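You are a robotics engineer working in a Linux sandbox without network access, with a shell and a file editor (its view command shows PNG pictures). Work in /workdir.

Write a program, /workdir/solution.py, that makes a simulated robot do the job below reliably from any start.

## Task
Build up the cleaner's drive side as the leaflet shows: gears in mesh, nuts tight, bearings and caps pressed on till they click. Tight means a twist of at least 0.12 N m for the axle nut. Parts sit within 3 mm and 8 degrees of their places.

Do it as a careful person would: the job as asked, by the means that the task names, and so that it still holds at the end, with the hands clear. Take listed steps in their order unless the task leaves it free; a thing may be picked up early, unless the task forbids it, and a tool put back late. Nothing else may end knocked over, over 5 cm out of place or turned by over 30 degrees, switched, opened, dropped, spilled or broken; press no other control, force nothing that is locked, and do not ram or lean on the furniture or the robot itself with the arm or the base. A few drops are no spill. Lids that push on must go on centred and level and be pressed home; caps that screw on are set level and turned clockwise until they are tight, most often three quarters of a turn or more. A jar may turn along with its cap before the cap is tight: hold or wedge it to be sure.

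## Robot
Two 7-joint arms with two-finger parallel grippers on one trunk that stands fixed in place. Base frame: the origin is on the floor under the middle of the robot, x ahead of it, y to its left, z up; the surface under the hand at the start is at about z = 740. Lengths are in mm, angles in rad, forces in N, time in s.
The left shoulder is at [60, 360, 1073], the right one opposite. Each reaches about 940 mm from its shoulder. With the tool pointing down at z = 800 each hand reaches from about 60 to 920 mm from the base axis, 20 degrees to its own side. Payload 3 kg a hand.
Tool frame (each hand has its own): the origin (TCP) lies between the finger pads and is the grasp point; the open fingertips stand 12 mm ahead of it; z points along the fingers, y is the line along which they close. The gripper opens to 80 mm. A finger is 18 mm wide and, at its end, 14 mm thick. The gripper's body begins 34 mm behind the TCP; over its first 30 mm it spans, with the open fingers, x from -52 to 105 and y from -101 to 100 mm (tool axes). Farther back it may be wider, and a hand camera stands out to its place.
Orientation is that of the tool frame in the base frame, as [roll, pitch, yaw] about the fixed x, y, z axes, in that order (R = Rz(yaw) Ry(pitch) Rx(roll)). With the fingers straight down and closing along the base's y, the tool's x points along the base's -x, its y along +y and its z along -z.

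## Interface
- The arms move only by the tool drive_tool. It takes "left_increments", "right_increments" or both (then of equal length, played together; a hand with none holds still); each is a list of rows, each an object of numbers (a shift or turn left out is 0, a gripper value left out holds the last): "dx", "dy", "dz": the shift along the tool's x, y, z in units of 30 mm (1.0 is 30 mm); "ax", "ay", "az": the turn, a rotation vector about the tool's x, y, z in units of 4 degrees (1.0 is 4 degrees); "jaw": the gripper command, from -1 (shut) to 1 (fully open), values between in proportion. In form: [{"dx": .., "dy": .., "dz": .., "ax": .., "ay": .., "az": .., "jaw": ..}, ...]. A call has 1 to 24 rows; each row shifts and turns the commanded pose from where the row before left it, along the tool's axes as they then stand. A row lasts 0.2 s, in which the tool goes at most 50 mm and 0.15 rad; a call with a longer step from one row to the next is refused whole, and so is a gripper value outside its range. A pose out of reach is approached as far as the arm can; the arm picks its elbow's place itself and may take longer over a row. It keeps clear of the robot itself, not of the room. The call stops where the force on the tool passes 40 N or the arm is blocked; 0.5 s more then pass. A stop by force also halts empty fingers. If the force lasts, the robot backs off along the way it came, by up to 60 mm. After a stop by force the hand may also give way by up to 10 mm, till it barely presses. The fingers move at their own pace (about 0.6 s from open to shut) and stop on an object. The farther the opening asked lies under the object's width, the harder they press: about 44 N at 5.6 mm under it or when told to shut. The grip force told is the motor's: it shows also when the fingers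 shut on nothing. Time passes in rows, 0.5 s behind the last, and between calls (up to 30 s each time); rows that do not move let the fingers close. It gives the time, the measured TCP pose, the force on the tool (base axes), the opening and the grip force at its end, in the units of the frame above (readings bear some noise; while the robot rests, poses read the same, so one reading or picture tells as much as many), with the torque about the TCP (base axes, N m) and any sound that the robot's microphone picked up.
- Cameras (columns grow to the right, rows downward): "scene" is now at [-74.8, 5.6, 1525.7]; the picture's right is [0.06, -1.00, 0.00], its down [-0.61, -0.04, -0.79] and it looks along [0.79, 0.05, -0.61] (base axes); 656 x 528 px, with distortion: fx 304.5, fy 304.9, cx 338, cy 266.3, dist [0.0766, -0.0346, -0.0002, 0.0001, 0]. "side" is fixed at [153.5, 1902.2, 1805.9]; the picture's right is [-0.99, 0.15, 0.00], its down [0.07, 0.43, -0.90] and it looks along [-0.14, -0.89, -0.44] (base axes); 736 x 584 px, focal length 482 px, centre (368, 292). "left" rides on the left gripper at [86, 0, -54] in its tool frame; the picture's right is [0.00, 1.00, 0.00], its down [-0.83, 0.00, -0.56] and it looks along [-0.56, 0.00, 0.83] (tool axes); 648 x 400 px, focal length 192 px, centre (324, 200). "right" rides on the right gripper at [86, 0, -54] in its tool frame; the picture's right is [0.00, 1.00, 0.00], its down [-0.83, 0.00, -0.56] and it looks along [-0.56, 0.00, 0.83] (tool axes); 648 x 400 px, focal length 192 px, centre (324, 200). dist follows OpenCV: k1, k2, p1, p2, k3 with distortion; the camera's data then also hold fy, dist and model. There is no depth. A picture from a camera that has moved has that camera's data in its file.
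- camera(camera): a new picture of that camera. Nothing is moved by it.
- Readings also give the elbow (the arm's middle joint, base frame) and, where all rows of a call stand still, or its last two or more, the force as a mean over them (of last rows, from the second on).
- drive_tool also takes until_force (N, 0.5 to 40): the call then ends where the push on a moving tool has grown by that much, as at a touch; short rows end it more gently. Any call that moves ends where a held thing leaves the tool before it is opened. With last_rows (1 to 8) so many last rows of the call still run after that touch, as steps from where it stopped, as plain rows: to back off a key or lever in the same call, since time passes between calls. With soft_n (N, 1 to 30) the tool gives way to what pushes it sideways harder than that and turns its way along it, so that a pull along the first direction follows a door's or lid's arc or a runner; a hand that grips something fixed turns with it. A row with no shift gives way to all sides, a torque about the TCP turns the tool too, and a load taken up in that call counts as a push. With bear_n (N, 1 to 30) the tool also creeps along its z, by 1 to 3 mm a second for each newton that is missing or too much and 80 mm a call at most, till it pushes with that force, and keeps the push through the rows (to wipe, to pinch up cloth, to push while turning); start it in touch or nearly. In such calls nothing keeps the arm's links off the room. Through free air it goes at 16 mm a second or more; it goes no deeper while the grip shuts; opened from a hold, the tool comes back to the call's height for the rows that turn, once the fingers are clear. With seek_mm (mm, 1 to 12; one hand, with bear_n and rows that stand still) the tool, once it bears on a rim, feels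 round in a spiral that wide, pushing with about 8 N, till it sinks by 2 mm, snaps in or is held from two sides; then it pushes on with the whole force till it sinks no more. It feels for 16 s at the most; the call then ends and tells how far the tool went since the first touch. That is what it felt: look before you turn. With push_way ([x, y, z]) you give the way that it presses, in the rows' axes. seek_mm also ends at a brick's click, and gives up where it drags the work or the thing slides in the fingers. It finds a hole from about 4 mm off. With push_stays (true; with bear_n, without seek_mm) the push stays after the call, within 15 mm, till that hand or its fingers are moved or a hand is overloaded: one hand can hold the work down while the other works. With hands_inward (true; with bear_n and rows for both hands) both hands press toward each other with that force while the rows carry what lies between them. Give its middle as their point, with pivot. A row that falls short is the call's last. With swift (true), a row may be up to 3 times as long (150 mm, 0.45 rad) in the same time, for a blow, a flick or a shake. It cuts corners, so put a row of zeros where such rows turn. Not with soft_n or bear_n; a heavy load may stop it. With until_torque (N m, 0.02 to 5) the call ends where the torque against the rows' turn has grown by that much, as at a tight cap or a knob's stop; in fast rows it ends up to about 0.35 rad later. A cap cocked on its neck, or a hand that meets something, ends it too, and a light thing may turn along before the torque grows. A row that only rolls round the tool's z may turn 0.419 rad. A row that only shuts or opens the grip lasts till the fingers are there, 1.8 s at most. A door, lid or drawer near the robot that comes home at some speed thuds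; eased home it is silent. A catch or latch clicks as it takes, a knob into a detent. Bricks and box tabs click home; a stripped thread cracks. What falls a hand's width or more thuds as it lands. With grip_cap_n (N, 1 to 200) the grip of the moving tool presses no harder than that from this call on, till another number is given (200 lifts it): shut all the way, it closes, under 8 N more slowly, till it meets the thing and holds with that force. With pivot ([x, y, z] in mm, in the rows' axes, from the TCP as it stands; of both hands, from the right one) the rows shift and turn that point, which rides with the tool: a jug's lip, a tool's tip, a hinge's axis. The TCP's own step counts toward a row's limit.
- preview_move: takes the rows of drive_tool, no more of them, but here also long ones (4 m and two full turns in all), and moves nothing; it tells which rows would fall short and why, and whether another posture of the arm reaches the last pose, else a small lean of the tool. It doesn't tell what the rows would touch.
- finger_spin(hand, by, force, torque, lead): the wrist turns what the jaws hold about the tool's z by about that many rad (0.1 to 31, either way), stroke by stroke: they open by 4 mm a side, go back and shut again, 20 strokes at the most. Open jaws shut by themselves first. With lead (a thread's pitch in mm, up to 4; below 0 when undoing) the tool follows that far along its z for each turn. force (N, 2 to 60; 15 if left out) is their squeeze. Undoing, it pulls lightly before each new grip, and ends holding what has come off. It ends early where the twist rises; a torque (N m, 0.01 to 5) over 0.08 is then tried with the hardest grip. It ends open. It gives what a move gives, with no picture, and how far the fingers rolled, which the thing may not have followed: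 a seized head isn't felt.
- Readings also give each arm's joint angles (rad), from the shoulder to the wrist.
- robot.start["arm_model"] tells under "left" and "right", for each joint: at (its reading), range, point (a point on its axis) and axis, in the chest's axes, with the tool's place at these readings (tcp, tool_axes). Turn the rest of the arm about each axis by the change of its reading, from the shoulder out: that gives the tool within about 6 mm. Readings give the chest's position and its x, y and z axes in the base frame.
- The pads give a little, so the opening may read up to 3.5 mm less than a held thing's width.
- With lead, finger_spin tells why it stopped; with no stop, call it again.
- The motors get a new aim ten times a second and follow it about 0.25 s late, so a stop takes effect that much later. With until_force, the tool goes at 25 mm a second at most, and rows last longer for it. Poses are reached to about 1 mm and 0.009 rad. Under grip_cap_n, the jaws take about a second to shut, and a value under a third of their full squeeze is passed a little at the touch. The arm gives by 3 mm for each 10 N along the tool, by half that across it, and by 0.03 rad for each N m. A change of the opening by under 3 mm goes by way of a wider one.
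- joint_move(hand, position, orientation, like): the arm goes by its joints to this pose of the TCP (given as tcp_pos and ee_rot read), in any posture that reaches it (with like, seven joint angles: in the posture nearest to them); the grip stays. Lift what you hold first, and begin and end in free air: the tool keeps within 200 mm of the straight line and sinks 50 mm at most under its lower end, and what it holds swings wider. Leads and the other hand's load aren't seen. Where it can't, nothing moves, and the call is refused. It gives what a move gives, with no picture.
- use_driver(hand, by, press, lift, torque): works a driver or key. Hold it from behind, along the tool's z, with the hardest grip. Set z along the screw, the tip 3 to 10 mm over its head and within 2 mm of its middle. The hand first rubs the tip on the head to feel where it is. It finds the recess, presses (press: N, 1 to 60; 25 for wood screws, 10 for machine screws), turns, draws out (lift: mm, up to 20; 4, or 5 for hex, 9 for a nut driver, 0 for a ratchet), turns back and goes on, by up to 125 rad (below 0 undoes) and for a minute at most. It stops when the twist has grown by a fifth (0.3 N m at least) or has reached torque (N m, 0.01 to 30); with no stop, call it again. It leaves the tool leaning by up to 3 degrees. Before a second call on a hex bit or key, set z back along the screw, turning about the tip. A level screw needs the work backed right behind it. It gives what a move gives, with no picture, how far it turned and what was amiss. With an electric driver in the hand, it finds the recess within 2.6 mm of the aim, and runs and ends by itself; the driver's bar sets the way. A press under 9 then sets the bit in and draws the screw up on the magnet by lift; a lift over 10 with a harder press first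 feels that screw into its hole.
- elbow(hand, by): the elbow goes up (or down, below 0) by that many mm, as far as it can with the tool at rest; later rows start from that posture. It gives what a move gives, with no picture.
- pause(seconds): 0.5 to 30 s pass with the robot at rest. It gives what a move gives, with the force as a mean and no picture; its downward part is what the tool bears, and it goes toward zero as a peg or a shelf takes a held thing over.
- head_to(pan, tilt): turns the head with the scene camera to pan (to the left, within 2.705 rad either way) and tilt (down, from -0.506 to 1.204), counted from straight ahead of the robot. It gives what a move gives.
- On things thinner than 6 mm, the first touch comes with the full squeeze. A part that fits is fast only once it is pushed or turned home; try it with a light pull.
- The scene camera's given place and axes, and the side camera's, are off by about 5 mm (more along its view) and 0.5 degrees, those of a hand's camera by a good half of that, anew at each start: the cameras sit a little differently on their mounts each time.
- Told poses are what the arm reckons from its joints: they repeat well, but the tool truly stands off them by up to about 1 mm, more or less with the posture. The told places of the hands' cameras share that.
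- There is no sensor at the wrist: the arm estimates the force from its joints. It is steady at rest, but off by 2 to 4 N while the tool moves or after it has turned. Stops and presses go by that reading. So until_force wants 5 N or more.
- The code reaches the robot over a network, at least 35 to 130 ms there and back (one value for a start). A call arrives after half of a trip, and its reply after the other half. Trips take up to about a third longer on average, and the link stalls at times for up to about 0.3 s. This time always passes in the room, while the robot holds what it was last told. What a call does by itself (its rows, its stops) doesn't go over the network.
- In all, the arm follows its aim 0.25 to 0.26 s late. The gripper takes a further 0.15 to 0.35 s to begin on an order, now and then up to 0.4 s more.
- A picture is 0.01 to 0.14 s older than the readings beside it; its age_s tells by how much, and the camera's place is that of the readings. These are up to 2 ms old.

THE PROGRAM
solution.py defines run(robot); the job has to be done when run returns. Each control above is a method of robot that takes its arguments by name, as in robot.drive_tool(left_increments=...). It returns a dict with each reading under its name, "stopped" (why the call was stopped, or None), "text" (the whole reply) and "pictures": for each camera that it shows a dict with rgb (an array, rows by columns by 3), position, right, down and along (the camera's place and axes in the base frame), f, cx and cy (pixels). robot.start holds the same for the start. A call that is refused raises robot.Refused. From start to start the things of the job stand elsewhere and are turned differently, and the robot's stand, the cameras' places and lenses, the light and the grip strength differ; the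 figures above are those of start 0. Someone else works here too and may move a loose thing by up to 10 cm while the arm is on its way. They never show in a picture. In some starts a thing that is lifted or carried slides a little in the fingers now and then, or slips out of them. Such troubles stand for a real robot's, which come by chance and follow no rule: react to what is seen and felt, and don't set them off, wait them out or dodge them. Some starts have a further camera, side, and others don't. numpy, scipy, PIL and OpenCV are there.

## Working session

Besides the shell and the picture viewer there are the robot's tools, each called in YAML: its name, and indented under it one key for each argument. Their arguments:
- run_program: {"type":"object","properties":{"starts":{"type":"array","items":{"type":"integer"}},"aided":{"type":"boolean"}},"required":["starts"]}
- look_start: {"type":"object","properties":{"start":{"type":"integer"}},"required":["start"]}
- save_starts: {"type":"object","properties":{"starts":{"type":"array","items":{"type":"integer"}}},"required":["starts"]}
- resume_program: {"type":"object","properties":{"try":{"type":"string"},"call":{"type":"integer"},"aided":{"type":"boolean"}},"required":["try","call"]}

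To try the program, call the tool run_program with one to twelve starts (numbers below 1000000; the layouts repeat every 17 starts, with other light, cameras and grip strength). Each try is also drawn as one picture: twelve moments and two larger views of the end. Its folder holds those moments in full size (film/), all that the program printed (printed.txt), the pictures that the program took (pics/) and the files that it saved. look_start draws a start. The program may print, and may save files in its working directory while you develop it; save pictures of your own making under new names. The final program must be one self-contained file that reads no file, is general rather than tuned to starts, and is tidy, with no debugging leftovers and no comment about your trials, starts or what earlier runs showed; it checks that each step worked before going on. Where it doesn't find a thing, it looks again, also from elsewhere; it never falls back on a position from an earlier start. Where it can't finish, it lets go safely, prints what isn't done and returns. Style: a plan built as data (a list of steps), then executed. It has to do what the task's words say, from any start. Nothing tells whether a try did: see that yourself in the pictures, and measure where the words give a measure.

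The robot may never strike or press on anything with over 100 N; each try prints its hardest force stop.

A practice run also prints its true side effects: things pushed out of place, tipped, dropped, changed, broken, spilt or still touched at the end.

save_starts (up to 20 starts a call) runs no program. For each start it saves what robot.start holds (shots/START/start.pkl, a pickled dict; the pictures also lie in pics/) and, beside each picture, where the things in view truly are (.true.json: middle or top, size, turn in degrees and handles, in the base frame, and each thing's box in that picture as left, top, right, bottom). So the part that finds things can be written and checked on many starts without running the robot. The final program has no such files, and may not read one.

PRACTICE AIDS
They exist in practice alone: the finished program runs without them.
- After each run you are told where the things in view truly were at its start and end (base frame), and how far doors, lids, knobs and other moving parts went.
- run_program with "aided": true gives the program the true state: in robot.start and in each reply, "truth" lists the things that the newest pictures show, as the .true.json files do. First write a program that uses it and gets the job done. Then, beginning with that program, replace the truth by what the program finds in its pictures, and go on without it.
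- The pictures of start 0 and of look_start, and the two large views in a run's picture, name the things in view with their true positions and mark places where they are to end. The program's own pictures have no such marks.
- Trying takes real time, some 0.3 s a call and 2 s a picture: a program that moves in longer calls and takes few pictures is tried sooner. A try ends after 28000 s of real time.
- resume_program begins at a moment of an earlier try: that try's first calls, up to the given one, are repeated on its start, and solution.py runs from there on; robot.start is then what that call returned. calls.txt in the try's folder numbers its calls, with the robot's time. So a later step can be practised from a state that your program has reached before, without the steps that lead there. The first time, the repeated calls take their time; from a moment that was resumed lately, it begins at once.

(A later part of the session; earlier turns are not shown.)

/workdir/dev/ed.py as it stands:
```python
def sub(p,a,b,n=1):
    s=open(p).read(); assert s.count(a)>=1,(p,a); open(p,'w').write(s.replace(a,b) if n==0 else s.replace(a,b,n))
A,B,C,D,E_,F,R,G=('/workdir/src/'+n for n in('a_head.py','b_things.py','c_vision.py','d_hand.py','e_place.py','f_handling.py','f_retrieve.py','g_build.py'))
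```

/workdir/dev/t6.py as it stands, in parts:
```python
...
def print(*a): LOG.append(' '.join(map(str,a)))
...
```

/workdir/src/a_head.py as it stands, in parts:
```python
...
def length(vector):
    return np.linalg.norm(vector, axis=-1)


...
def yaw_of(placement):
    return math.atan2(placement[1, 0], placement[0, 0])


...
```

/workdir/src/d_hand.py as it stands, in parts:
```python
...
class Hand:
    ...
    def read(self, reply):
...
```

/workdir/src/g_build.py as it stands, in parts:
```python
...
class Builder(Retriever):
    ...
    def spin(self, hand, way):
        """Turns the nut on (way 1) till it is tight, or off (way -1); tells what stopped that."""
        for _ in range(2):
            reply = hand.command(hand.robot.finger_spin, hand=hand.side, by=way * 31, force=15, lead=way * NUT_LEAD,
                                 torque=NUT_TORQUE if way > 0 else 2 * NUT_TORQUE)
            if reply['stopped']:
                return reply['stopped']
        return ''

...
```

run_program:
  starts: [408,412,413,414,416,420]

```text
start 408: the program ran to its end; ended at 1310 s after 524 calls; force stops 0; side effects: none; picture: runs/024_start408/film.png
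truly, at the start (base frame, mm): cleaner side frame middle [783.0, -103.0, 776.0], turned -86.0 degrees; white pinion middle [656.0, 209.0, 746.0], turned 34.0 degrees; large idler gear middle [906.0, -167.0, 746.0], turned 166.0 degrees; small idler gear middle [606.0, 78.0, 746.0], turned 138.0 degrees; axle spacer middle [755.0, 249.0, 744.0], turned 56.0 degrees; drive wheel middle [840.0, 237.0, 761.0], turned 171.0 degrees; bumper roller middle [590.0, 327.0, 749.0], turned -174.0 degrees; axle spacer middle [553.0, -456.0, 744.0], turned 157.0 degrees; drive wheel middle [696.0, -366.0, 761.0], turned 174.0 degrees; bumper roller middle [633.0, -246.0, 749.0], turned -82.0 degrees; gear cover middle [615.0, -130.0, 751.0], turned -100.0 degrees; sealed bearing middle [847.0, 125.0, 744.0], turned 174.0 degrees; axle nut middle [673.0, 49.0, 747.0], turned 160.0 degrees; sealed bearing middle [568.0, -322.0, 744.0], turned -123.0 degrees; axle nut middle [561.0, -223.0, 747.0], turned -12.0 degrees; push cap middle [775.0, -375.0, 746.0], turned 86.0 degrees
truly, at the end (base frame, mm): cleaner side frame middle [741.0, -115.0, 776.0], turned -87.0 degrees; white pinion middle [741.0, -120.0, 765.0], turned -87.0 degrees; large idler gear middle [739.0, -80.0, 765.0], turned -168.0 degrees; small idler gear middle [742.0, -156.0, 765.0], turned 101.0 degrees; drive wheel middle [737.0, -24.0, 780.0], turned 151.0 degrees; bumper roller middle [733.0, 48.0, 763.0], turned 98.0 degrees; drive wheel middle [745.0, -206.0, 780.0], turned 172.0 degrees; bumper roller middle [748.0, -278.0, 763.0], turned -40.0 degrees; gear cover middle [741.0, -120.0, 787.0], turned -87.0 degrees; sealed bearing middle [737.0, -24.0, 800.0], turned -164.0 degrees; axle nut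 middle [737.0, -24.0, 812.0], turned -93.0 degrees; sealed bearing middle [745.0, -206.0, 800.0], turned -119.0 degrees; axle nut middle [745.0, -206.0, 812.0], turned 136.0 degrees; push cap middle [783.0, -118.0, 791.0], turned -87.0 degrees; push cap middle [699.0, -122.0, 792.0], turned 98.0 degrees; push cap middle [748.0, -278.0, 779.0], turned 174.0 degrees
The drive side is built up.

start 412: the program ran to its end; ended at 1409 s after 594 calls; force stops 0; side effects: none; picture: runs/024_start412/film.png
truly, at the start (base frame, mm): cleaner side frame middle [841.0, -68.0, 776.0], turned -93.0 degrees; white pinion middle [649.0, -138.0, 746.0], turned 40.0 degrees; large idler gear middle [606.0, -270.0, 746.0], turned -42.0 degrees; small idler gear middle [642.0, 95.0, 746.0], turned 123.0 degrees; axle spacer middle [725.0, 387.0, 744.0], turned 122.0 degrees; drive wheel middle [788.0, 213.0, 761.0], turned 72.0 degrees; bumper roller middle [600.0, 164.0, 749.0], turned -83.0 degrees; axle spacer middle [540.0, -122.0, 744.0], turned 51.0 degrees; drive wheel middle [780.0, -325.0, 761.0], turned -95.0 degrees; bumper roller middle [686.0, -339.0, 749.0], turned -10.0 degrees; gear cover middle [623.0, -20.0, 751.0], turned -98.0 degrees; sealed bearing middle [820.0, 328.0, 744.0], turned -3.0 degrees; axle nut middle [652.0, 356.0, 747.0], turned -122.0 degrees; sealed bearing middle [664.0, -421.0, 744.0], turned -160.0 degrees; axle nut middle [887.0, -447.0, 747.0], turned -29.0 degrees; push cap middle [748.0, -431.0, 746.0], turned -91.0 degrees
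truly, at the end (base frame, mm): cleaner side frame middle [725.0, -94.0, 776.0], turned -85.0 degrees; white pinion middle [726.0, -98.0, 765.0], turned 95.0 degrees; large idler gear middle [722.0, -58.0, 765.0], turned -42.0 degrees; small idler gear middle [729.0, -134.0, 765.0], turned -118.0 degrees; axle spacer middle [717.0, -3.0, 755.0], turned 158.0 degrees; drive wheel middle [717.0, -3.0, 780.0], turned 68.0 degrees; bumper roller middle [711.0, 68.0, 763.0], turned -168.0 degrees; drive wheel middle [733.0, -184.0, 780.0], turned -86.0 degrees; bumper roller middle [739.0, -256.0, 763.0], turned 84.0 degrees; gear cover middle [726.0, -99.0, 787.0], turned -85.0 degrees; sealed bearing middle [717.0, -3.0, 800.0], turned 0.0 degrees; axle nut middle [717.0, -3.0, 812.0], turned 58.0 degrees; sealed bearing middle [733.0, -184.0, 800.0], turned -157.0 degrees; axle nut middle [733.0, -184.0, 812.0], turned -174.0 degrees; push cap middle [740.0, -256.0, 779.0], turned -26.0 degrees; push cap middle [684.0, -102.0, 791.0], turned -92.0 degrees
The drive side is built up.

start 413: the program ran to its end; ended at 1396 s after 565 calls; force stops 0; side effects: none; picture: runs/024_start413/film.png
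truly, at the start (base frame, mm): cleaner side frame middle [856.0, 12.0, 776.0], turned 86.0 degrees; white pinion middle [703.0, -266.0, 746.0], turned -111.0 degrees; large idler gear middle [723.0, -172.0, 746.0], turned 113.0 degrees; small idler gear middle [578.0, 139.0, 746.0], turned -177.0 degrees; axle spacer middle [606.0, 233.0, 744.0], turned -172.0 degrees; drive wheel middle [800.0, 413.0, 761.0], turned 76.0 degrees; bumper roller middle [593.0, 362.0, 749.0], turned 159.0 degrees; axle spacer middle [729.0, -403.0, 744.0], turned 156.0 degrees; drive wheel middle [844.0, -418.0, 761.0], turned -128.0 degrees; bumper roller middle [797.0, -287.0, 749.0], turned 61.0 degrees; gear cover middle [625.0, -21.0, 751.0], turned -69.0 degrees; sealed bearing middle [727.0, -40.0, 744.0], turned 73.0 degrees; axle nut middle [642.0, 162.0, 747.0], turned 171.0 degrees; sealed bearing middle [640.0, -538.0, 744.0], turned 166.0 degrees; axle nut middle [682.0, -350.0, 747.0], turned -63.0 degrees; push cap middle [749.0, -515.0, 746.0], turned 131.0 degrees
truly, at the end (base frame, mm): cleaner side frame middle [754.0, 151.0, 776.0], turned 88.0 degrees; white pinion middle [755.0, 156.0, 765.0], turned 88.0 degrees; large idler gear middle [753.0, 116.0, 765.0], turned -173.0 degrees; small idler gear middle [756.0, 191.0, 765.0], turned -123.0 degrees; drive wheel middle [757.0, 242.0, 780.0], turned 86.0 degrees; bumper roller middle [759.0, 314.0, 763.0], turned -113.0 degrees; drive wheel middle [751.0, 60.0, 780.0], turned -106.0 degrees; bumper roller middle [748.0, -12.0, 763.0], turned -160.0 degrees; gear cover middle [755.0, 156.0, 787.0], turned -92.0 degrees; sealed bearing middle [757.0, 242.0, 800.0], turned 62.0 degrees; axle nut middle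 [757.0, 242.0, 812.0], turned -43.0 degrees; sealed bearing middle [751.0, 60.0, 800.0], turned -168.0 degrees; axle nut middle [751.0, 60.0, 812.0], turned 103.0 degrees; push cap middle [749.0, -12.0, 779.0], turned 59.0 degrees; push cap middle [712.0, 157.0, 791.0], turned 149.0 degrees; push cap middle [796.0, 155.0, 791.0], turned 83.0 degrees
truly, parts that move: white spares box lid flap turns from 90 (shut) to 0 (open) degrees: 0 at the start, 0 to 0 on the way, 0 at the end; white spares box right lid wing turns from 90 (shut) to 0 (open) degrees: 0 at the start, 0 to 0 on the way, 0 at the end
The drive side is built up.

start 414: the program ran to its end; ended at 1510 s after 634 calls; force stops 0; side effects: none; picture: runs/024_start414/film.png
truly, at the start (base frame, mm): cleaner side frame middle [770.0, 15.0, 776.0], turned -90.0 degrees; white pinion middle [793.0, 257.0, 746.0], turned -134.0 degrees; large idler gear middle [623.0, -96.0, 746.0], turned 41.0 degrees; small idler gear middle [705.0, 298.0, 746.0], turned -144.0 degrees; axle spacer middle [835.0, 311.0, 744.0], turned -7.0 degrees; drive wheel middle [656.0, 474.0, 761.0], turned 92.0 degrees; bumper roller middle [613.0, 208.0, 749.0], turned -101.0 degrees; axle spacer middle [811.0, -241.0, 744.0], turned -76.0 degrees; drive wheel middle [927.0, -347.0, 761.0], turned -61.0 degrees; bumper roller middle [653.0, -197.0, 749.0], turned -143.0 degrees; gear cover middle [598.0, 22.0, 751.0], turned -8.0 degrees; sealed bearing middle [860.0, 165.0, 744.0], turned 82.0 degrees; axle nut middle [866.0, 256.0, 747.0], turned 74.0 degrees; sealed bearing middle [758.0, -232.0, 744.0], turned 84.0 degrees; axle nut middle [806.0, -360.0, 747.0], turned 80.0 degrees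; push cap middle [593.0, -179.0, 746.0], turned 81.0 degrees
truly, at the end (base frame, mm): cleaner side frame middle [735.0, -74.0, 776.0], turned -89.0 degrees; white pinion middle [736.0, -79.0, 765.0], turned -90.0 degrees; large idler gear middle [735.0, -39.0, 765.0], turned -10.0 degrees; small idler gear middle [736.0, -115.0, 765.0], turned -52.0 degrees; drive wheel middle [735.0, 16.0, 780.0], turned 153.0 degrees; bumper roller middle [734.0, 89.0, 763.0], turned 169.0 degrees; drive wheel middle [737.0, -165.0, 780.0], turned -64.0 degrees; bumper roller middle [737.0, -237.0, 763.0], turned -52.0 degrees; gear cover middle [736.0, -79.0, 787.0], turned 91.0 degrees; sealed bearing middle [735.0, 16.0, 800.0], turned 65.0 degrees; axle nut middle [735.0, 17.0, 812.0], turned -92.0 degrees; sealed bearing middle [737.0, -165.0, 800.0], turned 85.0 degrees; axle nut middle [736.0, -165.0, 812.0], turned -133.0 degrees; push cap middle [694.0, -80.0, 791.0], turned 86.0 degrees; push cap middle [734.0, 89.0, 779.0], turned 46.0 degrees; push cap middle [737.0, -237.0, 779.0], turned 132.0 degrees
The drive side is built up.

start 416: the program ran to its end; ended at 1687 s after 708 calls; force stops 0; side effects: none; picture: runs/024_start416/film.png
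truly, at the start (base frame, mm): cleaner side frame middle [774.0, 55.0, 776.0], turned -89.0 degrees; white pinion middle [659.0, 80.0, 746.0], turned 131.0 degrees; large idler gear middle [654.0, 163.0, 746.0], turned 173.0 degrees; small idler gear middle [767.0, 296.0, 746.0], turned -105.0 degrees; axle spacer middle [597.0, 26.0, 744.0], turned -44.0 degrees; drive wheel middle [912.0, 428.0, 761.0], turned -148.0 degrees; bumper roller middle [644.0, 302.0, 749.0], turned 167.0 degrees; axle spacer middle [693.0, -278.0, 744.0], turned 158.0 degrees; drive wheel middle [810.0, -230.0, 761.0], turned -90.0 degrees; bumper roller middle [854.0, -324.0, 749.0], turned 11.0 degrees; gear cover middle [895.0, -84.0, 751.0], turned -180.0 degrees; sealed bearing middle [643.0, 234.0, 744.0], turned 37.0 degrees; axle nut middle [628.0, 376.0, 747.0], turned 117.0 degrees; sealed bearing middle [698.0, -340.0, 744.0], turned -119.0 degrees; axle nut middle [634.0, -219.0, 747.0], turned 119.0 degrees; push cap middle [688.0, -227.0, 746.0], turned -174.0 degrees
truly, at the end (base frame, mm): cleaner side frame middle [720.0, 52.0, 776.0], turned -92.0 degrees; white pinion middle [720.0, 47.0, 765.0], turned 88.0 degrees; large idler gear middle [721.0, 88.0, 765.0], turned 169.0 degrees; small idler gear middle [719.0, 12.0, 765.0], turned -13.0 degrees; drive wheel middle [723.0, 143.0, 780.0], turned -151.0 degrees; bumper roller middle [725.0, 215.0, 763.0], turned 74.0 degrees; drive wheel middle [717.0, -39.0, 780.0], turned -121.0 degrees; bumper roller middle [715.0, -111.0, 763.0], turned 138.0 degrees; gear cover middle [720.0, 47.0, 787.0], turned 88.0 degrees; sealed bearing middle [723.0, 143.0, 800.0], turned 41.0 degrees; axle nut middle [723.0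, 143.0, 812.0], turned -101.0 degrees; sealed bearing middle [717.0, -39.0, 800.0], turned -141.0 degrees; axle nut middle [717.0, -39.0, 812.0], turned -118.0 degrees; push cap middle [715.0, -111.0, 780.0], turned -105.0 degrees; push cap middle [762.0, 46.0, 792.0], turned -147.0 degrees; push cap middle [678.0, 49.0, 791.0], turned -177.0 degrees
truly, parts that move: white spares box lid flap turns from 90 (shut) to 0 (open) degrees: 0 at the start, 0 to 0 on the way, 0 at the end
The drive side is built up.

start 420: the program ran to its end; ended at 1276 s after 512 calls; force stops 0; side effects: none; picture: runs/024_start420/film.png
truly, at the start (base frame, mm): cleaner side frame middle [823.0, -41.0, 776.0], turned 82.0 degrees; white pinion middle [830.0, 202.0, 746.0], turned -43.0 degrees; large idler gear middle [641.0, -234.0, 746.0], turned -84.0 degrees; small idler gear middle [593.0, 68.0, 746.0], turned 0.0 degrees; axle spacer middle [706.0, 58.0, 744.0], turned 180.0 degrees; drive wheel middle [775.0, 309.0, 761.0], turned 14.0 degrees; bumper roller middle [625.0, 221.0, 749.0], turned 18.0 degrees; axle spacer middle [668.0, -403.0, 744.0], turned -23.0 degrees; drive wheel middle [823.0, -322.0, 761.0], turned -112.0 degrees; bumper roller middle [632.0, -337.0, 749.0], turned 122.0 degrees; gear cover middle [619.0, -34.0, 751.0], turned -64.0 degrees; sealed bearing middle [834.0, 408.0, 744.0], turned 60.0 degrees; axle nut middle [667.0, 291.0, 747.0], turned -27.0 degrees; sealed bearing middle [561.0, -411.0, 744.0], turned 41.0 degrees; axle nut middle [730.0, -386.0, 747.0], turned 73.0 degrees; push cap middle [632.0, -457.0, 746.0], turned -13.0 degrees
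truly, at the end (base frame, mm): cleaner side frame middle [731.0, -119.0, 776.0], turned 83.0 degrees; white pinion middle [732.0, -114.0, 765.0], turned -36.0 degrees; large idler gear middle [727.0, -154.0, 765.0], turned -86.0 degrees; small idler gear middle [736.0, -79.0, 765.0], turned 135.0 degrees; drive wheel middle [742.0, -29.0, 780.0], turned 89.0 degrees; bumper roller middle [750.0, 43.0, 763.0], turned -82.0 degrees; drive wheel middle [720.0, -209.0, 780.0], turned -114.0 degrees; bumper roller middle [711.0, -281.0, 763.0], turned -147.0 degrees; gear cover middle [732.0, -114.0, 787.0], turned -97.0 degrees; sealed bearing middle [742.0, -29.0, 800.0], turned 14.0 degrees; axle nut middle [742.0, -29.0, 812.0], turned -179.0 degrees; sealed bearing middle [720.0, -209.0, 800.0], turned 34.0 degrees; axle nut middle [720.0, -209.0, 812.0], turned -145.0 degrees; push cap middle [712.0, -281.0, 779.0], turned 49.0 degrees; push cap middle [751.0, 43.0, 779.0], turned -94.0 degrees; push cap middle [773.0, -119.0, 791.0], turned -160.0 degrees
truly, parts that move: white spares box right lid wing turns from 90 (shut) to 0 (open) degrees: 0 at the start, 0 to 0 on the way, 0 at the end; white spares box lid flap turns from 90 (shut) to 0 (open) degrees: 0 at the start, 0 to 0 on the way, 0 at the end
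The drive side is built up.
```

```bash
cd /workdir; cp -r src src_024; cat dev/sum.sh; bash dev/sum.sh 024; for s in 408 412 413 414 416 420; do echo $s $(grep -E "^  proud" runs/024_start$s/log.txt | awk '{printf "%.1f%s ", $2, ($3=="True"?"":"!")}'); done; for s in 408 412 413 414 416 420; do echo $s $(grep -E "^  sag" runs/024_start$s/log.txt | awk '{printf "%.1f ", $2}'); done
```

```text
#!/bin/bash
# sum.sh RUN : troubles per start
for d in /workdir/runs/$1_start*; do echo "--- ${d##*/} $(tail -1 $d/log.txt | cut -c1-60) seeks $(grep -c seek_mm $d/log.txt) sags $(awk '/^  sag/&&$2>2.3{printf "%s ",$2}' $d/log.txt) OOR $(grep -c 'out of reach' $d/log.txt) stops $(grep -c 'passed its limit' $d/log.txt)"
grep -E "trying again|^==|left the fingers" $d/log.txt | grep -B1 -E "trying again|left the fingers" | grep -v '^--' | sed -E 's/: trying again//; s/^== //; s/ t ([0-9]+)\..*/ @\1:/; s/ at \(/(/; s/ do / /' | cut -c1-70 | awk '{printf "%s ", $0} END {if(NR)print ""}' | cut -c1-${2:-700}; done
--- 024_start408 The drive side is built up. seeks 8 sags 5.0 3.75 6.75  OOR 0 stops 0
--- 024_start412 The drive side is built up. seeks 12 sags 4.25 2.5  OOR 0 stops 0
13 nut(90.9, 0) @561: the nut slipped from the fingers 
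--- 024_start413 The drive side is built up. seeks 5 sags  OOR 0 stops 0
--- 024_start414 The drive side is built up. seeks 4 sags  OOR 0 stops 0
6 pinion(5, 0) @390: the pinion slipped from the fingers 13 bearing(-90.9, 0) @753: the bearing slipped from the fingers 
--- 024_start416 The drive side is built up. seeks 7 sags  OOR 0 stops 0
1 get_bearings @5: the frame was not made out 4 fetch_far_parts @355: the cap was in the way of the fingers 9 small gear(40.45, 0) @644: the small gear slipped from the fingers 20 cover(5, 0) @1425: the cover slipped from the fingers 
--- 024_start420 The drive side is built up. seeks 8 sags 6.0  OOR 0 stops 0
6 pinion(5, 0) @304: the pinion did not come between the fingers 
408 0.0 0.0 -0.4 -0.3 -0.6 0.1 -0.0 -0.2 -0.3 0.4 1.9! 0.4 0.4 1.3 -0.6 0.2 1.8 -0.6 0.8
412 0.0 0.0 0.0 -0.1 0.1 0.5 0.2 0.2 -0.2 1.6! 0.9 0.9 0.9 0.8 -0.1 0.5 0.3 -0.1 -0.2
413 0.0 0.0 -0.2 0.0 -0.1 0.4 0.3 -0.1 0.1 0.6! 0.8 0.7 0.9 0.9 -0.1 1.6 0.6 -0.3 -0.1
414 0.0 0.0 -0.1 -0.1 -0.1 0.1 0.5 0.0 0.4 1.4! 0.8 1.1 0.9 1.1 -0.2 0.1 1.0 0.0 0.0
416 0.0 0.0 -0.4 -0.2 -0.4 0.9 0.4 0.5 -0.1 1.9! 1.2 0.5 1.4 0.4 -0.5 2.2 0.1 0.8 -0.2
420 0.0 0.0 -0.8 -0.5 -0.6 1.1 -0.1 0.8 -0.5 1.5 0.9! 0.4 1.2 0.5 -0.6 1.1 -0.1 0.4 -0.5
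408 -1.0 -0.5 -0.8 -1.8 5.0 -1.2 3.8 -2.0 -2.0 0.8 -0.5 -2.0 -0.5 6.8 -2.0 -1.0 -0.2 -0.8
412 -1.0 -1.0 0.2 -0.5 4.2 0.2 0.5 0.0 2.5 -1.5 -0.5 0.0 -0.5 -0.2 -0.8 -0.8 -0.5 -1.5
413 -0.8 -1.2 -0.2 -0.8 -0.8 -1.8 -0.5 -1.0 -0.2 -1.0 -1.0 -0.2 0.5 0.0 -1.0 -0.5 -0.5 -1.2
414 0.2 -0.8 -0.5 -0.5 0.0 0.2 0.2 -0.5 -0.5 0.2 -0.8 -1.2 -0.5 0.0 0.5 -0.5 1.5 0.2
416 1.0 -1.5 -0.5 -0.8 -0.8 0.2 -0.2 0.0 -1.0 -0.5 -0.2 -0.8 -1.2 0.2 -1.0 -0.8 -1.2 -1.0
420 -1.5 -2.0 -1.5 -1.8 -1.0 -0.2 -2.0 -0.5 -1.0 0.2 -1.0 6.0 -0.2 -0.2 -0.8 -1.5 -0.8 -1.5
```

View /workdir/runs/024_start416/film.png

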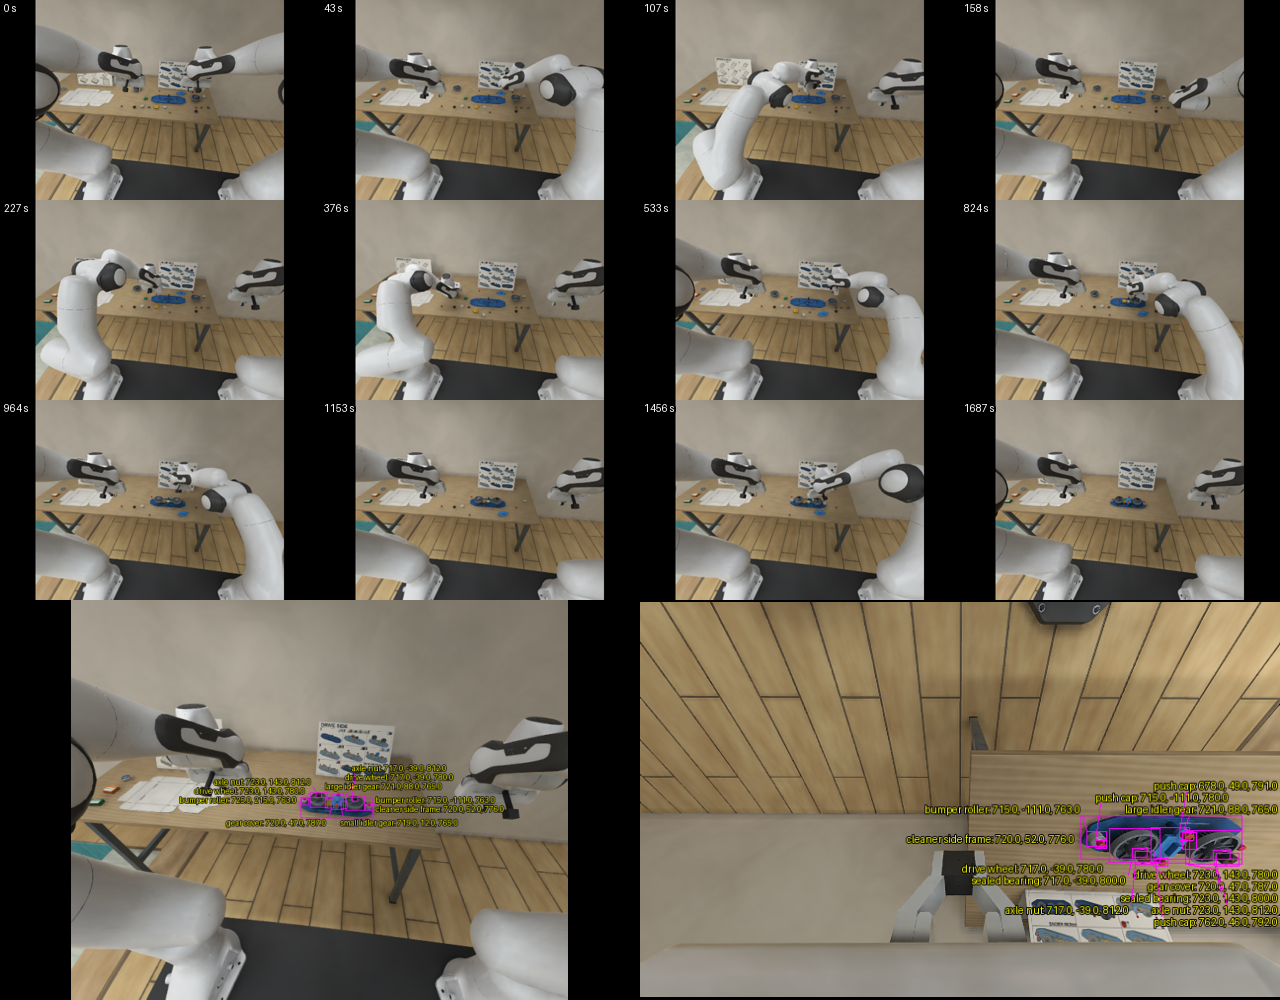

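```bash
cd /workdir; for s in 408 413 420; do echo "--- $s"; awk '/^== .* nut/{p=1} /^== .* roller/{p=0} p' runs/024_start$s/log.txt | grep -E "^==|lead|proud|fed" | sed -E "s/q \[[^]]*\]//; s/\{'hand.*\}//" | cut -c1-420; done
```

```text
--- 408
== 13 do nut at (90.9, 0) t 657.9
  fed 4.699396617203547
    r 743.4 [ 745.1 -207.2   87.1] [174.2  -0.1]  f [5.6, 2.9, 1.8] w 41.2  fingers rolled: 20.595 | strokes: 7
    r 817.9 [ 743.6 -207.1   84.3] [-106.5   -0.5]  f [2.9, 0.6, 1.5] w 41.2  fingers rolled: 14.783 | strokes: 7 | stopped: the twist at the wrist rose to the torque asked for
  proud 0.3999999999998636 True
== 14 do nut at (-90.9, 0) t 825.2
  fed 1.9991616902083251
    l 914.5 [736.1 -26.1  85.1] [-127.1    0. ]  f [-0.1, 0.0, 1.3] w 41.2  fingers rolled: 17.628 | strokes: 7
    l 979.6 [734.6 -24.3  82.5] [-238.4    0.3]  f [1.0, -0.2, -0.3] w 41.2  fingers rolled: 15.533 | strokes: 6
  proud 1.8999999999998636 False
    r 1041.5 [735.3 -25.   79.5] [-36.5   0.1]  f [-1.4, -1.4, -0.2] w 42.2  fingers rolled: 2.182 | strokes: 3 | stopped: the twist at the wrist rose to the torque asked for
  proud 0.3999999999998636 True
--- 413
== 13 do nut at (90.9, 0) t 740.5
  fed 2.1981384077010944
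    l 824.0 [757.2 242.3  84.1] [7.5 0. ]  f [-0.7, 0.3, -4.5] w 42.4  fingers rolled: 19.722 | strokes: 7
    l 889.3 [756.6 242.6  81.1] [-224.    -0.2]  f [1.4, 0.7, -4.0] w 42.8  fingers rolled: 15.708 | strokes: 6
  proud 0.6000000000000227 False
    l 936.4 [757.4 242.   79.5] [-202.2    0.4]  f [-0.8, 1.3, 2.8] w 42.2  fingers rolled: 0.297 | strokes: 2 | stopped: the twist at the wrist rose to the torque asked for
  proud 0.7999999999999545 True
== 14 do nut at (-90.9, 0) t 944.0
  fed 1.7016506514722778
    l 1058.6 [750.3  60.3  83.5] [48.1 -0. ]  f [-1.6, -0.5, -1.7] w 42.2  fingers rolled: 20.595 | strokes: 7
    l 1132.5 [750.1  60.1  81.1] [-233.7   -0.6]  f [-0.4, -1.5, -3.0] w 42.9  fingers rolled: 14.8 | strokes: 7 | stopped: the twist at the wrist rose to the torque asked for
  proud 0.6999999999999318 True
--- 420
== 14 do nut at (90.9, 0) t 618.8
  fed 2.104456816511629
    l 708.3 [740.5  -28.3   80.45] [74.9  0. ]  f [-0.9, -2.4, 4.9] w 41.3  fingers rolled: 20.944 | strokes: 7
    l 788.6 [740.3  -27.4   76.95] [-225.8    0. ]  f [1.0, -2.4, 4.0] w 41.3  fingers rolled: 14.137 | strokes: 8 | stopped: the twist at the wrist rose to the torque asked for
  proud 1.5499999999999545 True
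== 15 do nut at (-90.9, 0) t 795.6
  fed 1.99665301545474
    r 882.7 [ 724.6  -208.7    84.65] [-25.1  -0.1]  f [1.5, 1.5, 0.4] w 42.2  fingers rolled: 17.279 | strokes: 7
    r 945.5 [ 723.   -209.6    82.05] [-116.1   -0.1]  f [2.7, 1.5, -0.4] w 42.0  fingers rolled: 15.708 | strokes: 6
  proud 0.9499999999999318 False
    r 1017.0 [ 720.7  -209.6    79.15] [-84.8   0. ]  f [-0.7, -0.4, 0.9] w 41.0  fingers rolled: 7.208 | strokes: 5 | stopped: the twist at the wrist rose to the torque asked for
  proud 0.35000000000002274 True
```

```bash
cd /workdir; python3 - <<'EOF'
exec(open('/workdir/dev/ed.py').read())
sub(G,'''tells what stopped that."""
        for _ in range(2):''','''tells what stopped that."""
        for _ in range(3):''')
EOF
grep -E "calibrated|frame sought|table |fingers" runs/024_start416/log.txt | head -14 | cut -c1-200; grep -h "calibrated" runs/02[0-4]*/log.txt | awk '{print $3,$4}' | sort | awk '{printf "%s ", $0}'; echo; grep -B14 -A12 "cap was in the way" runs/024_start416/log.txt | sed -E "s/q \[[^]]*\]//" | cut -c1-220; grep -B9 -A14 "pinion did not come" runs/024_start420/log.txt | sed -E "s/q \[[^]]*\]//" | cut -c1-220
```

```text
  frame sought [770.  60.] 92.99999999999999 0.8379599
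  table left 739.7
  table right 740.2
  calibrated left [np.float64(0.58), np.float64(0.47)] [ 0.83 -4.99 -0.44] [-0.27  0.11 -0.01] [771.78  57.04 739.98] -88.97053573562536
  frame sought [770.  60.] 92.99999999999999 0.85706997
  table left 739.5
  table right 740.2
  calibrated left [np.float64(0.63), np.float64(0.46)] [ 0.98 -5.91 -1.02] [-0.27  0.08 -0.03] [772.69  56.61 739.88] -88.96782822397809
  fingers (array([-0.68,  0.09]), np.float64(0.4238095238095238))
  calibrated right [np.float64(0.78), np.float64(0.6)] [ 0.27  1.89 -7.52] [0.24 0.14 0.05] [773.99  57.   739.8 ] -89.00610440376236
  fingers (array([1.6 , 0.19]), np.float64(0.7619047619047619))
the cap was in the way of the fingers: trying again
the small gear slipped from the fingers: trying again
    r 1032.3 [723.8  -34.    85.55] [-20.2   0. ] q [ 0.6  0.9 -0.3  1.3  0.3  0.9  1.9] f [-1.1, 2.0, -0.9] w 41.8 {'hand': 'right', 'by': 31, 'force': 15, 'lead': 1.25, 'torque': 0.2} hardest press 
[np.float64(0.35), np.float64(0.28)] [np.float64(0.35), np.float64(0.35)] [np.float64(0.49), np.float64(0.62)] [np.float64(0.54), np.float64(0.76)] [np.float64(0.54), np.float64(0.81)] [np.float64(0.57), np.float64(0.78)] [np.float64(0.58), np.float64(0.47)] [np.float64(0.59), np.float64(0.77)] [np.float64(0.59), np.float64(0.8)] [np.float64(0.61), np.float64(0.8)] [np.float64(0.62), np.float64(0.83)] [np.float64(0.63), np.float64(0.46)] [np.float64(0.64), np.float64(0.81)] [np.float64(0.64), np.float64(0.81)] [np.float64(0.65), np.float64(0.8)] [np.float64(0.75), np.float64(0.56)] [np.float64(0.75), np.float64(0.58)] [np.float64(0.75), np.float64(0.58)] [np.float64(0.76), np.float64(0.45)] [np.float64(0.76), np.float64(0.57)] [np.float64(0.76), np.float64(0.57)] [np.float64(0.76), np.float64(0.63)] [np.float64(0.76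), np.float64(0.65)] [np.float64(0.77), np.float64(0.6)] [np.float64(0.77), np.float64(0.62)] [np.float64(0.77), np.float64(0.63)] [np.float64(0.77), np.float64(0.63)] [np.float64(0.77), np.float64(0.64)] [np.float64(0.77), np.float64(0.65)] [np.float64(0.78), np.float64(0.52)] [np.float64(0.78), np.float64(0.53)] [np.float64(0.78), np.float64(0.6)] [np.float64(0.78), np.float64(0.6)] [np.float64(0.78), np.float64(0.61)] [np.float64(0.78), np.float64(0.61)] [np.float64(0.78), np.float64(0.62)] [np.float64(0.78), np.float64(0.63)] [np.float64(0.78), np.float64(0.64)] [np.float64(0.78), np.float64(0.64)] [np.float64(0.78), np.float64(0.64)] [np.float64(0.78), np.float64(0.65)] [np.float64(0.78), np.float64(0.66)] [np.float64(0.79), np.float64(0.6)] [np.float64(0.79), np.float64(0.6)] [np.float64(0.79), np.float64(0.6)] [np.float64(0.79), np.float64(0.61)] [np.float64(0.79), np.float64(0.62)] [np.float64(0.79), np.float64(0.63)] [np.float64(0.79), np.float64(0.64)] [np.float64(0.79), np.float64(0.64)] [np.float64(0.79), np.float64(0.65)] [np.float64(0.8), np.float64(0.6)] [np.float64(0.8), np.float64(0.6)] [np.float64(0.8), np.float64(0.62)] [np.float64(0.8), np.float64(0.62)] [np.float64(0.8), np.float64(0.63)] [np.float64(0.8), np.float64(0.63)] [np.float64(0.8), np.float64(0.63)] [np.float64(0.8), np.float64(0.64)] [np.float64(0.8), np.float64(0.66)] [np.float64(0.8), np.float64(0.66)] [np.float64(0.81), np.float64(0.6)] [np.float64(0.81), np.float64(0.6)] 
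    r 425.4 [592.5  -97.4   30.75] [200.2 -33.6]  f [-2.4, 0.8, 0.1] w 40.3  
    r 426.3 [592.4  -97.    50.75] [200.2 -33.6]  f [-1.6, 0.8, -1.7] w 40.3  
    r 427.7 [592.9  -97.3  170.55] [200.2 -33.6]  f [-0.4, 0.8, 1.5] w 40.3  
    r 429.2 [592.2  -97.   170.45] [200.2 -33.6]  f [-0.8, 1.0, 1.3] w 40.3 {'hand': 'right', 'position': [592.9, -97.3, 910.4], 'orientation': [-3.14, -0.585, 0.351], 'like': [0.45798139931294146, 0.3, 0.0, 2.0, 0.0, 0.
    r 434.6 [ 502.7  -363.4   258.25] [40.  -6.7]  f [-4.2, 1.1, -1.1] w 40.3  
    r 436.8 [ 480.   -429.8   280.25] [0. 0.]  f [-5.2, 2.2, -1.3] w 40.3  
    l 442.2 [800.7  216.2  129.85] [-160.8  -10.2]  f [1.3, 0.2, 0.3] w 44.9  
    l 444.2 [858.8  177.   101.55] [-190.  -12.]  f [3.4, -0.6, 1.2] w 44.9  
  pic 38 look_at<examine
  seen [('cap', 915.0, 170.0, 0.96)]
  pinned cap [914.71 169.92] [-0.29 -0.08] 1.0
  pick cap left [914.71 169.92] 0.0 cost 237.68720140806366
    l 447.0 [911.7  169.2   33.15] [-190.  -44.]  f [0.7, 1.7, -0.8] w 26.9  
    l 448.3 [916.3  169.6   33.15] [-190.  -44.]  f [0.0, 1.0, -1.4] w 26.9 {'until_force': 10} the left forearm leant on something, up to 41 N | hardest press of base, trunk or arm so far: 38 N | stopped in row 4 (left 
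the cap was in the way of the fingers: trying again
    l 449.3 [916.5  169.4   33.55] [-189.8  -44.9]  f [-0.3, 0.2, -1.2] w 33.8  the left forearm leant on something, up to 10 N | hardest press of base, trunk or arm so far: 38 N
    l 451.0 [915.9  169.6   98.85] [-189.8  -44.9]  f [-0.3, 0.7, 0.4] w 33.8  the left forearm leant on something, up to 10 N | hardest press of base, trunk or arm so far: 38 N
    l 454.6 [828.9  188.2  128.35] [-192.5    0. ]  f [0.6, -1.3, 0.5] w 79.6  hardest press of base, trunk or arm so far: 38 N
  pic 39 views_round<search
    l 458.7 [829.4  189.3  128.05] [-102.5    0. ]  f [0.1, -1.2, 1.8] w 79.6  hardest press of base, trunk or arm so far: 38 N
  pic 40 views_round<search
    l 462.8 [829.2  188.9  128.55] [-12.5   0. ]  f [-1.5, 4.3, 4.8] w 79.6  hardest press of base, trunk or arm so far: 38 N
  pic 41 views_round<search
    l 466.8 [828.4  188.8  128.85] [77.5  0. ]  f [-6.4, 8.5, 7.9] w 79.6  hardest press of base, trunk or arm so far: 38 N
  pic 42 views_round<search
  blobs [(844.0, 150.0, 10.0, 1.09), (1015.0, 60.0, 79.0, 0.83), (1057.0, -0.0, 46.0, 0.48), (1084.0, 24.0, 52.0, 0.41), (1009.0, 171.0, 64.0, 0.41)]
    l 469.0 [816.3  157.7   57.75] [75.  0.]  f [-6.0, 8.6, 7.1] w 79.6  hardest press of base, trunk or arm so far: 38 N
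  pic 30 look_at<examine
  seen [('pinion', 830.0, 203.0, 0.95), ('cap', 737.0, 226.0, 0.78)]
  pinned pinion [830.17 202.91] [ 0.17 -0.09] 0.88
   pattern 12 -13.2 0.294
   pattern 6 14.4 0.08
  pick pinion left [830.17 202.91] 16.8 cost 28.094254157775946
    l 318.6 [829.3  202.3   31.75] [-193.2   -8. ]  f [-0.3, -0.9, 6.0] w 44.2  
    l 319.9 [829.9  203.1   15.15] [-193.2   -8. ]  f [1.4, -0.7, -0.7] w 44.2 {'until_force': 10} 
    l 321.6 [830.   203.2   15.15] [-193.2   -8. ]  f [1.3, 0.1, -0.8] w 0.0  
the pinion did not come between the fingers: trying again
    l 322.8 [830.   203.2   15.15] [-193.2   -8. ]  f [1.2, 0.0, -0.6] w 7.9  
    l 324.7 [829.9  202.9   99.65] [-193.2   -8. ]  f [-0.6, 0.1, 1.3] w 7.9  
    l 326.5 [829.7  202.6  137.75] [-191.5    0. ]  f [1.4, -1.7, -0.2] w 79.9  
  pic 31 views_round<search
    l 330.5 [830.7  202.5  137.75] [-101.5    0. ]  f [0.5, 1.0, -0.7] w 79.9  
  pic 32 views_round<search
    l 334.6 [830.3  203.3  137.05] [-11.5   0. ]  f [-0.3, 0.1, -2.5] w 79.9  
  pic 33 views_round<search
    l 338.6 [830.   202.8  137.25] [78.5  0. ]  f [0.2, 1.4, -4.8] w 79.9  
  pic 34 views_round<search
  blobs [(751.0, 155.0, 8.0, 1.08), (947.0, 103.0, 42.0, 0.62), (961.0, 75.0, 22.0, 0.61), (1000.0, 278.0, 4.0, 0.54), (972.0, 250.0, 36.0, 0.52)]
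    l 341.0 [751.4  155.2   68.65] [73.5  0. ]  f [1.0, -0.5, -6.4] w 79.9  
  pic 35 views_round<inspect
    l 345.1 [750.9  155.2   68.95] [-16.5   0. ]  f [-0.7, 1.3, -3.6] w 79.9  
```

```bash
cd /workdir; grep -c "leant" runs/*/log.txt | grep -v ":0"; grep -h "leant" runs/*/log.txt | cut -c1-600 | head -12; grep -E "calibrated.*0\.35" runs/*/log.txt | cut -c1-200; grep -n "leant" runs/024_start416/calls.txt | head -3 | cut -c1-300; ls runs/024_start416/film runs/024_start416/ | head -30;  grep -E "^    l 4(3|4)" runs/024_start416/log.txt | cut -c1-140
```

```text
runs/022_start229/log.txt:1
runs/024_start416/log.txt:3
    l 319.3 [913.5 168.4  17.9] [-190.  -44.] q [ 0.1  1.5  0.2  0.8 -0.7  0.2 -2.6] f [-0.5, 0.2, 0.8] w 26.6 {'until_force': 10} the left forearm leant on something, up to 9 N
    l 448.3 [916.3  169.6   33.15] [-190.  -44.] q [ 0.1  1.4  0.2  0.8 -0.6  0.1 -2.7] f [0.0, 1.0, -1.4] w 26.9 {'until_force': 10} the left forearm leant on something, up to 41 N | hardest press of base, trunk or arm so far: 38 N | stopped in row 4 (left hand): the arm was blocked (forearm on something outside); the commanded pose is now the measured one
    l 449.3 [916.5  169.4   33.55] [-189.8  -44.9] q [ 0.1  1.4  0.2  0.8 -0.6  0.1 -2.7] f [-0.3, 0.2, -1.2] w 33.8  the left forearm leant on something, up to 10 N | hardest press of base, trunk or arm so far: 38 N
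    l 451.0 [915.9  169.6   98.85] [-189.8  -44.9] q [ 0.1  1.2  0.2  1.  -0.7  0.1 -2.6] f [-0.3, 0.7, 0.4] w 33.8  the left forearm leant on something, up to 10 N | hardest press of base, trunk or arm so far: 38 N
runs/018_start6/log.txt:  calibrated right [np.float64(0.77), np.float64(0.6)] [ 2.62  2.41 -5.5 ] [ 0.12  0.22 -0.15] [770.72  14.96 740.35] -90.0161654002206
runs/021_start202/log.txt:  calibrated left [np.float64(0.35), np.float64(0.28)] [-0.52  1.58  1.51] [ 0.  -0.3  0.2] [ 794.82 -104.99  739.41] 89.84973624090738
runs/021_start202/log.txt:  calibrated left [np.float64(0.35), np.float64(0.35)] [-0.55  1.08  1.29] [-0.13 -0.28  0.16] [ 794.99 -105.57  739.41] 89.90933150539195
runs/023_start305/log.txt:  calibrated left [np.float64(0.79), np.float64(0.6)] [-0.17 -0.62  1.79] [-0.35  0.36 -0.01] [770.    65.59 739.95] -89.89981237654884
runs/024_start416/:
calls.txt
film
film.png
log.txt
pics
pics.pkl
printed.txt
solution.py
states.pkl

runs/024_start416/film:
00_0s.png
01_43s.png
02_107s.png
03_158s.png
04_227s.png
05_376s.png
06_533s.png
07_824s.png
08_964s.png
09_1153s.png
10_1456s.png
11_1687s.png
    l 442.2 [800.7  216.2  129.85] [-160.8  -10.2] q [-0.   0.8  0.3  1.4 -0.4  0.8 -2.4] f [1.3, 0.2, 0.3] w 44.9  
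    l 444.2 [858.8  177.   101.55] [-190.  -12.] q [ 0.   1.1  0.4  1.  -0.5  0.9 -2.9] f [3.4, -0.6, 1.2] w 44.9  
    l 447.0 [911.7  169.2   33.15] [-190.  -44.] q [ 0.1  1.4  0.1  0.9 -0.6  0.1 -2.6] f [0.7, 1.7, -0.8] w 26.9  
    l 448.3 [916.3  169.6   33.15] [-190.  -44.] q [ 0.1  1.4  0.2  0.8 -0.6  0.1 -2.7] f [0.0, 1.0, -1.4] w 26.9 {'until_force': 10} the le
    l 449.3 [916.5  169.4   33.55] [-189.8  -44.9] q [ 0.1  1.4  0.2  0.8 -0.6  0.1 -2.7] f [-0.3, 0.2, -1.2] w 33.8  the left forearm leant
```

```bash
cd /workdir; head -c 600 runs/024_start416/calls.txt; python3 - <<'EOF'
exec(open('/workdir/dev/load.py').read())
st=pickle.load(open('/workdir/shots/0/start.pkl','rb'))
for s in('left','right'):
    a=st['arm_model'][s]; print(s)
    for i in range(7): print(i+1,round(a['at'][i],2),np.round(a['range'][i],2),np.round(a['point'][i]),np.round(a['axis'][i],2))
M=pickle.load(open('/workdir/runs/024_start416/pics.pkl','rb'))
m=M[38]; print([(n,xy.round().tolist()) for n,xy,_,_ in m['loose'] if length(xy-(720,250))<230], m['frame'][:2,3], math.degrees(yaw_of(m['frame'])))
M=pickle.load(open('/workdir/runs/022_start229/pics.pkl','rb'))
m=[x for x in M if x['clock']<319][-1]; print([(n,xy.round().tolist()) for n,xy,_,_ in m['loose'] if length(xy-(720,250))<230], m['frame'][:2,3], math.degrees(yaw_of(m['frame'])))
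EOF
```

```text
1 2.4 s drive_tool
2 5.8 s drive_tool
3 11.3 s drive_tool
4 12.9 s drive_tool
5 12.9 s camera
6 15.9 s drive_tool
7 16.0 s camera
8 19.2 s drive_tool
9 19.2 s camera
10 22.0 s drive_tool
11 22.1 s camera
12 27.5 s drive_tool
13 29.8 s drive_tool
14 35.2 s drive_tool
15 36.8 s drive_tool
16 36.8 s camera
17 39.8 s drive_tool
18 39.9 s camera
19 43.1 s drive_tool
20 43.1 s camera
21 45.9 s drive_tool
22 46.0 s camera
23 56.4 s drive_tool
24 61.8 s drive_tool
25 64.2 s drive_tool
26 68.7 s drive_tool
27 74.1 s drive_tool
28 75.5 s drive_tool
29 76.9 s drive_tool
30 78.5 s drive_tool
31 83.1 s drileft
1 0.26 [-2.86  2.86] [ 60. 360.   0.] [ 0.  0. -1.]
2 -0.24 [-1.73  1.73] [ 60. 360.   0.] [0.26 0.97 0.  ]
3 0.13 [-2.86  2.86] [-11. 379. 307.] [ 0.23 -0.06 -0.97]
4 2.35 [0.1  3.04] [ 63. 348. 326.] [0.38 0.93 0.03]
5 0.03 [-2.86  2.86] [409. 212. 199.] [-0.8   0.31  0.51]
6 1.03 [-0.58  3.12] [409. 212. 199.] [0.36 0.93 0.  ]
7 0.37 [-3.65  2.08] [491. 180.  92.] [-0. -0.  1.]
right
1 0.1 [-2.86  2.86] [  60. -360.    0.] [0. 0. 1.]
2 -0.03 [-1.73  1.73] [  60. -360.    0.] [-0.1   0.99  0.  ]
3 0.08 [-2.86  2.86] [  52. -361.  316.] [-0.03 -0.    1.  ]
4 2.14 [0.1  3.04] [ 133. -346.  318.] [-0.18  0.98 -0.  ]
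5 0.0 [-2.86  2.86] [ 497. -278.  189.] [ 0.84  0.16 -0.52]
6 1.02 [-0.58  3.12] [ 497. -278.  189.] [-0.18  0.98 -0.  ]
7 0.18 [-3.65  2.08] [ 584. -261.   82.] [ 0.  0. -1.]
[('small gear', [765.0, 297.0]), ('roller', [642.0, 303.0]), ('cap', [913.0, 168.0]), ('bearing', [640.0, 237.0]), ('nut', [627.0, 377.0]), ('large gear', [600.0, 160.0]), ('wheel', [810.0, 430.0])] [724.37  56.83] -89.33955581825802
[('small gear', [767.0, 295.0]), ('roller', [644.0, 301.0]), ('cap', [913.0, 167.0]), ('bearing', [642.0, 234.0]), ('nut', [629.0, 375.0]), ('large gear', [600.0, 160.0]), ('pinion', [571.0, 80.0]), ('wheel', [810.0, 430.0])] [723.81  55.8 ] -89.24331881563769
```

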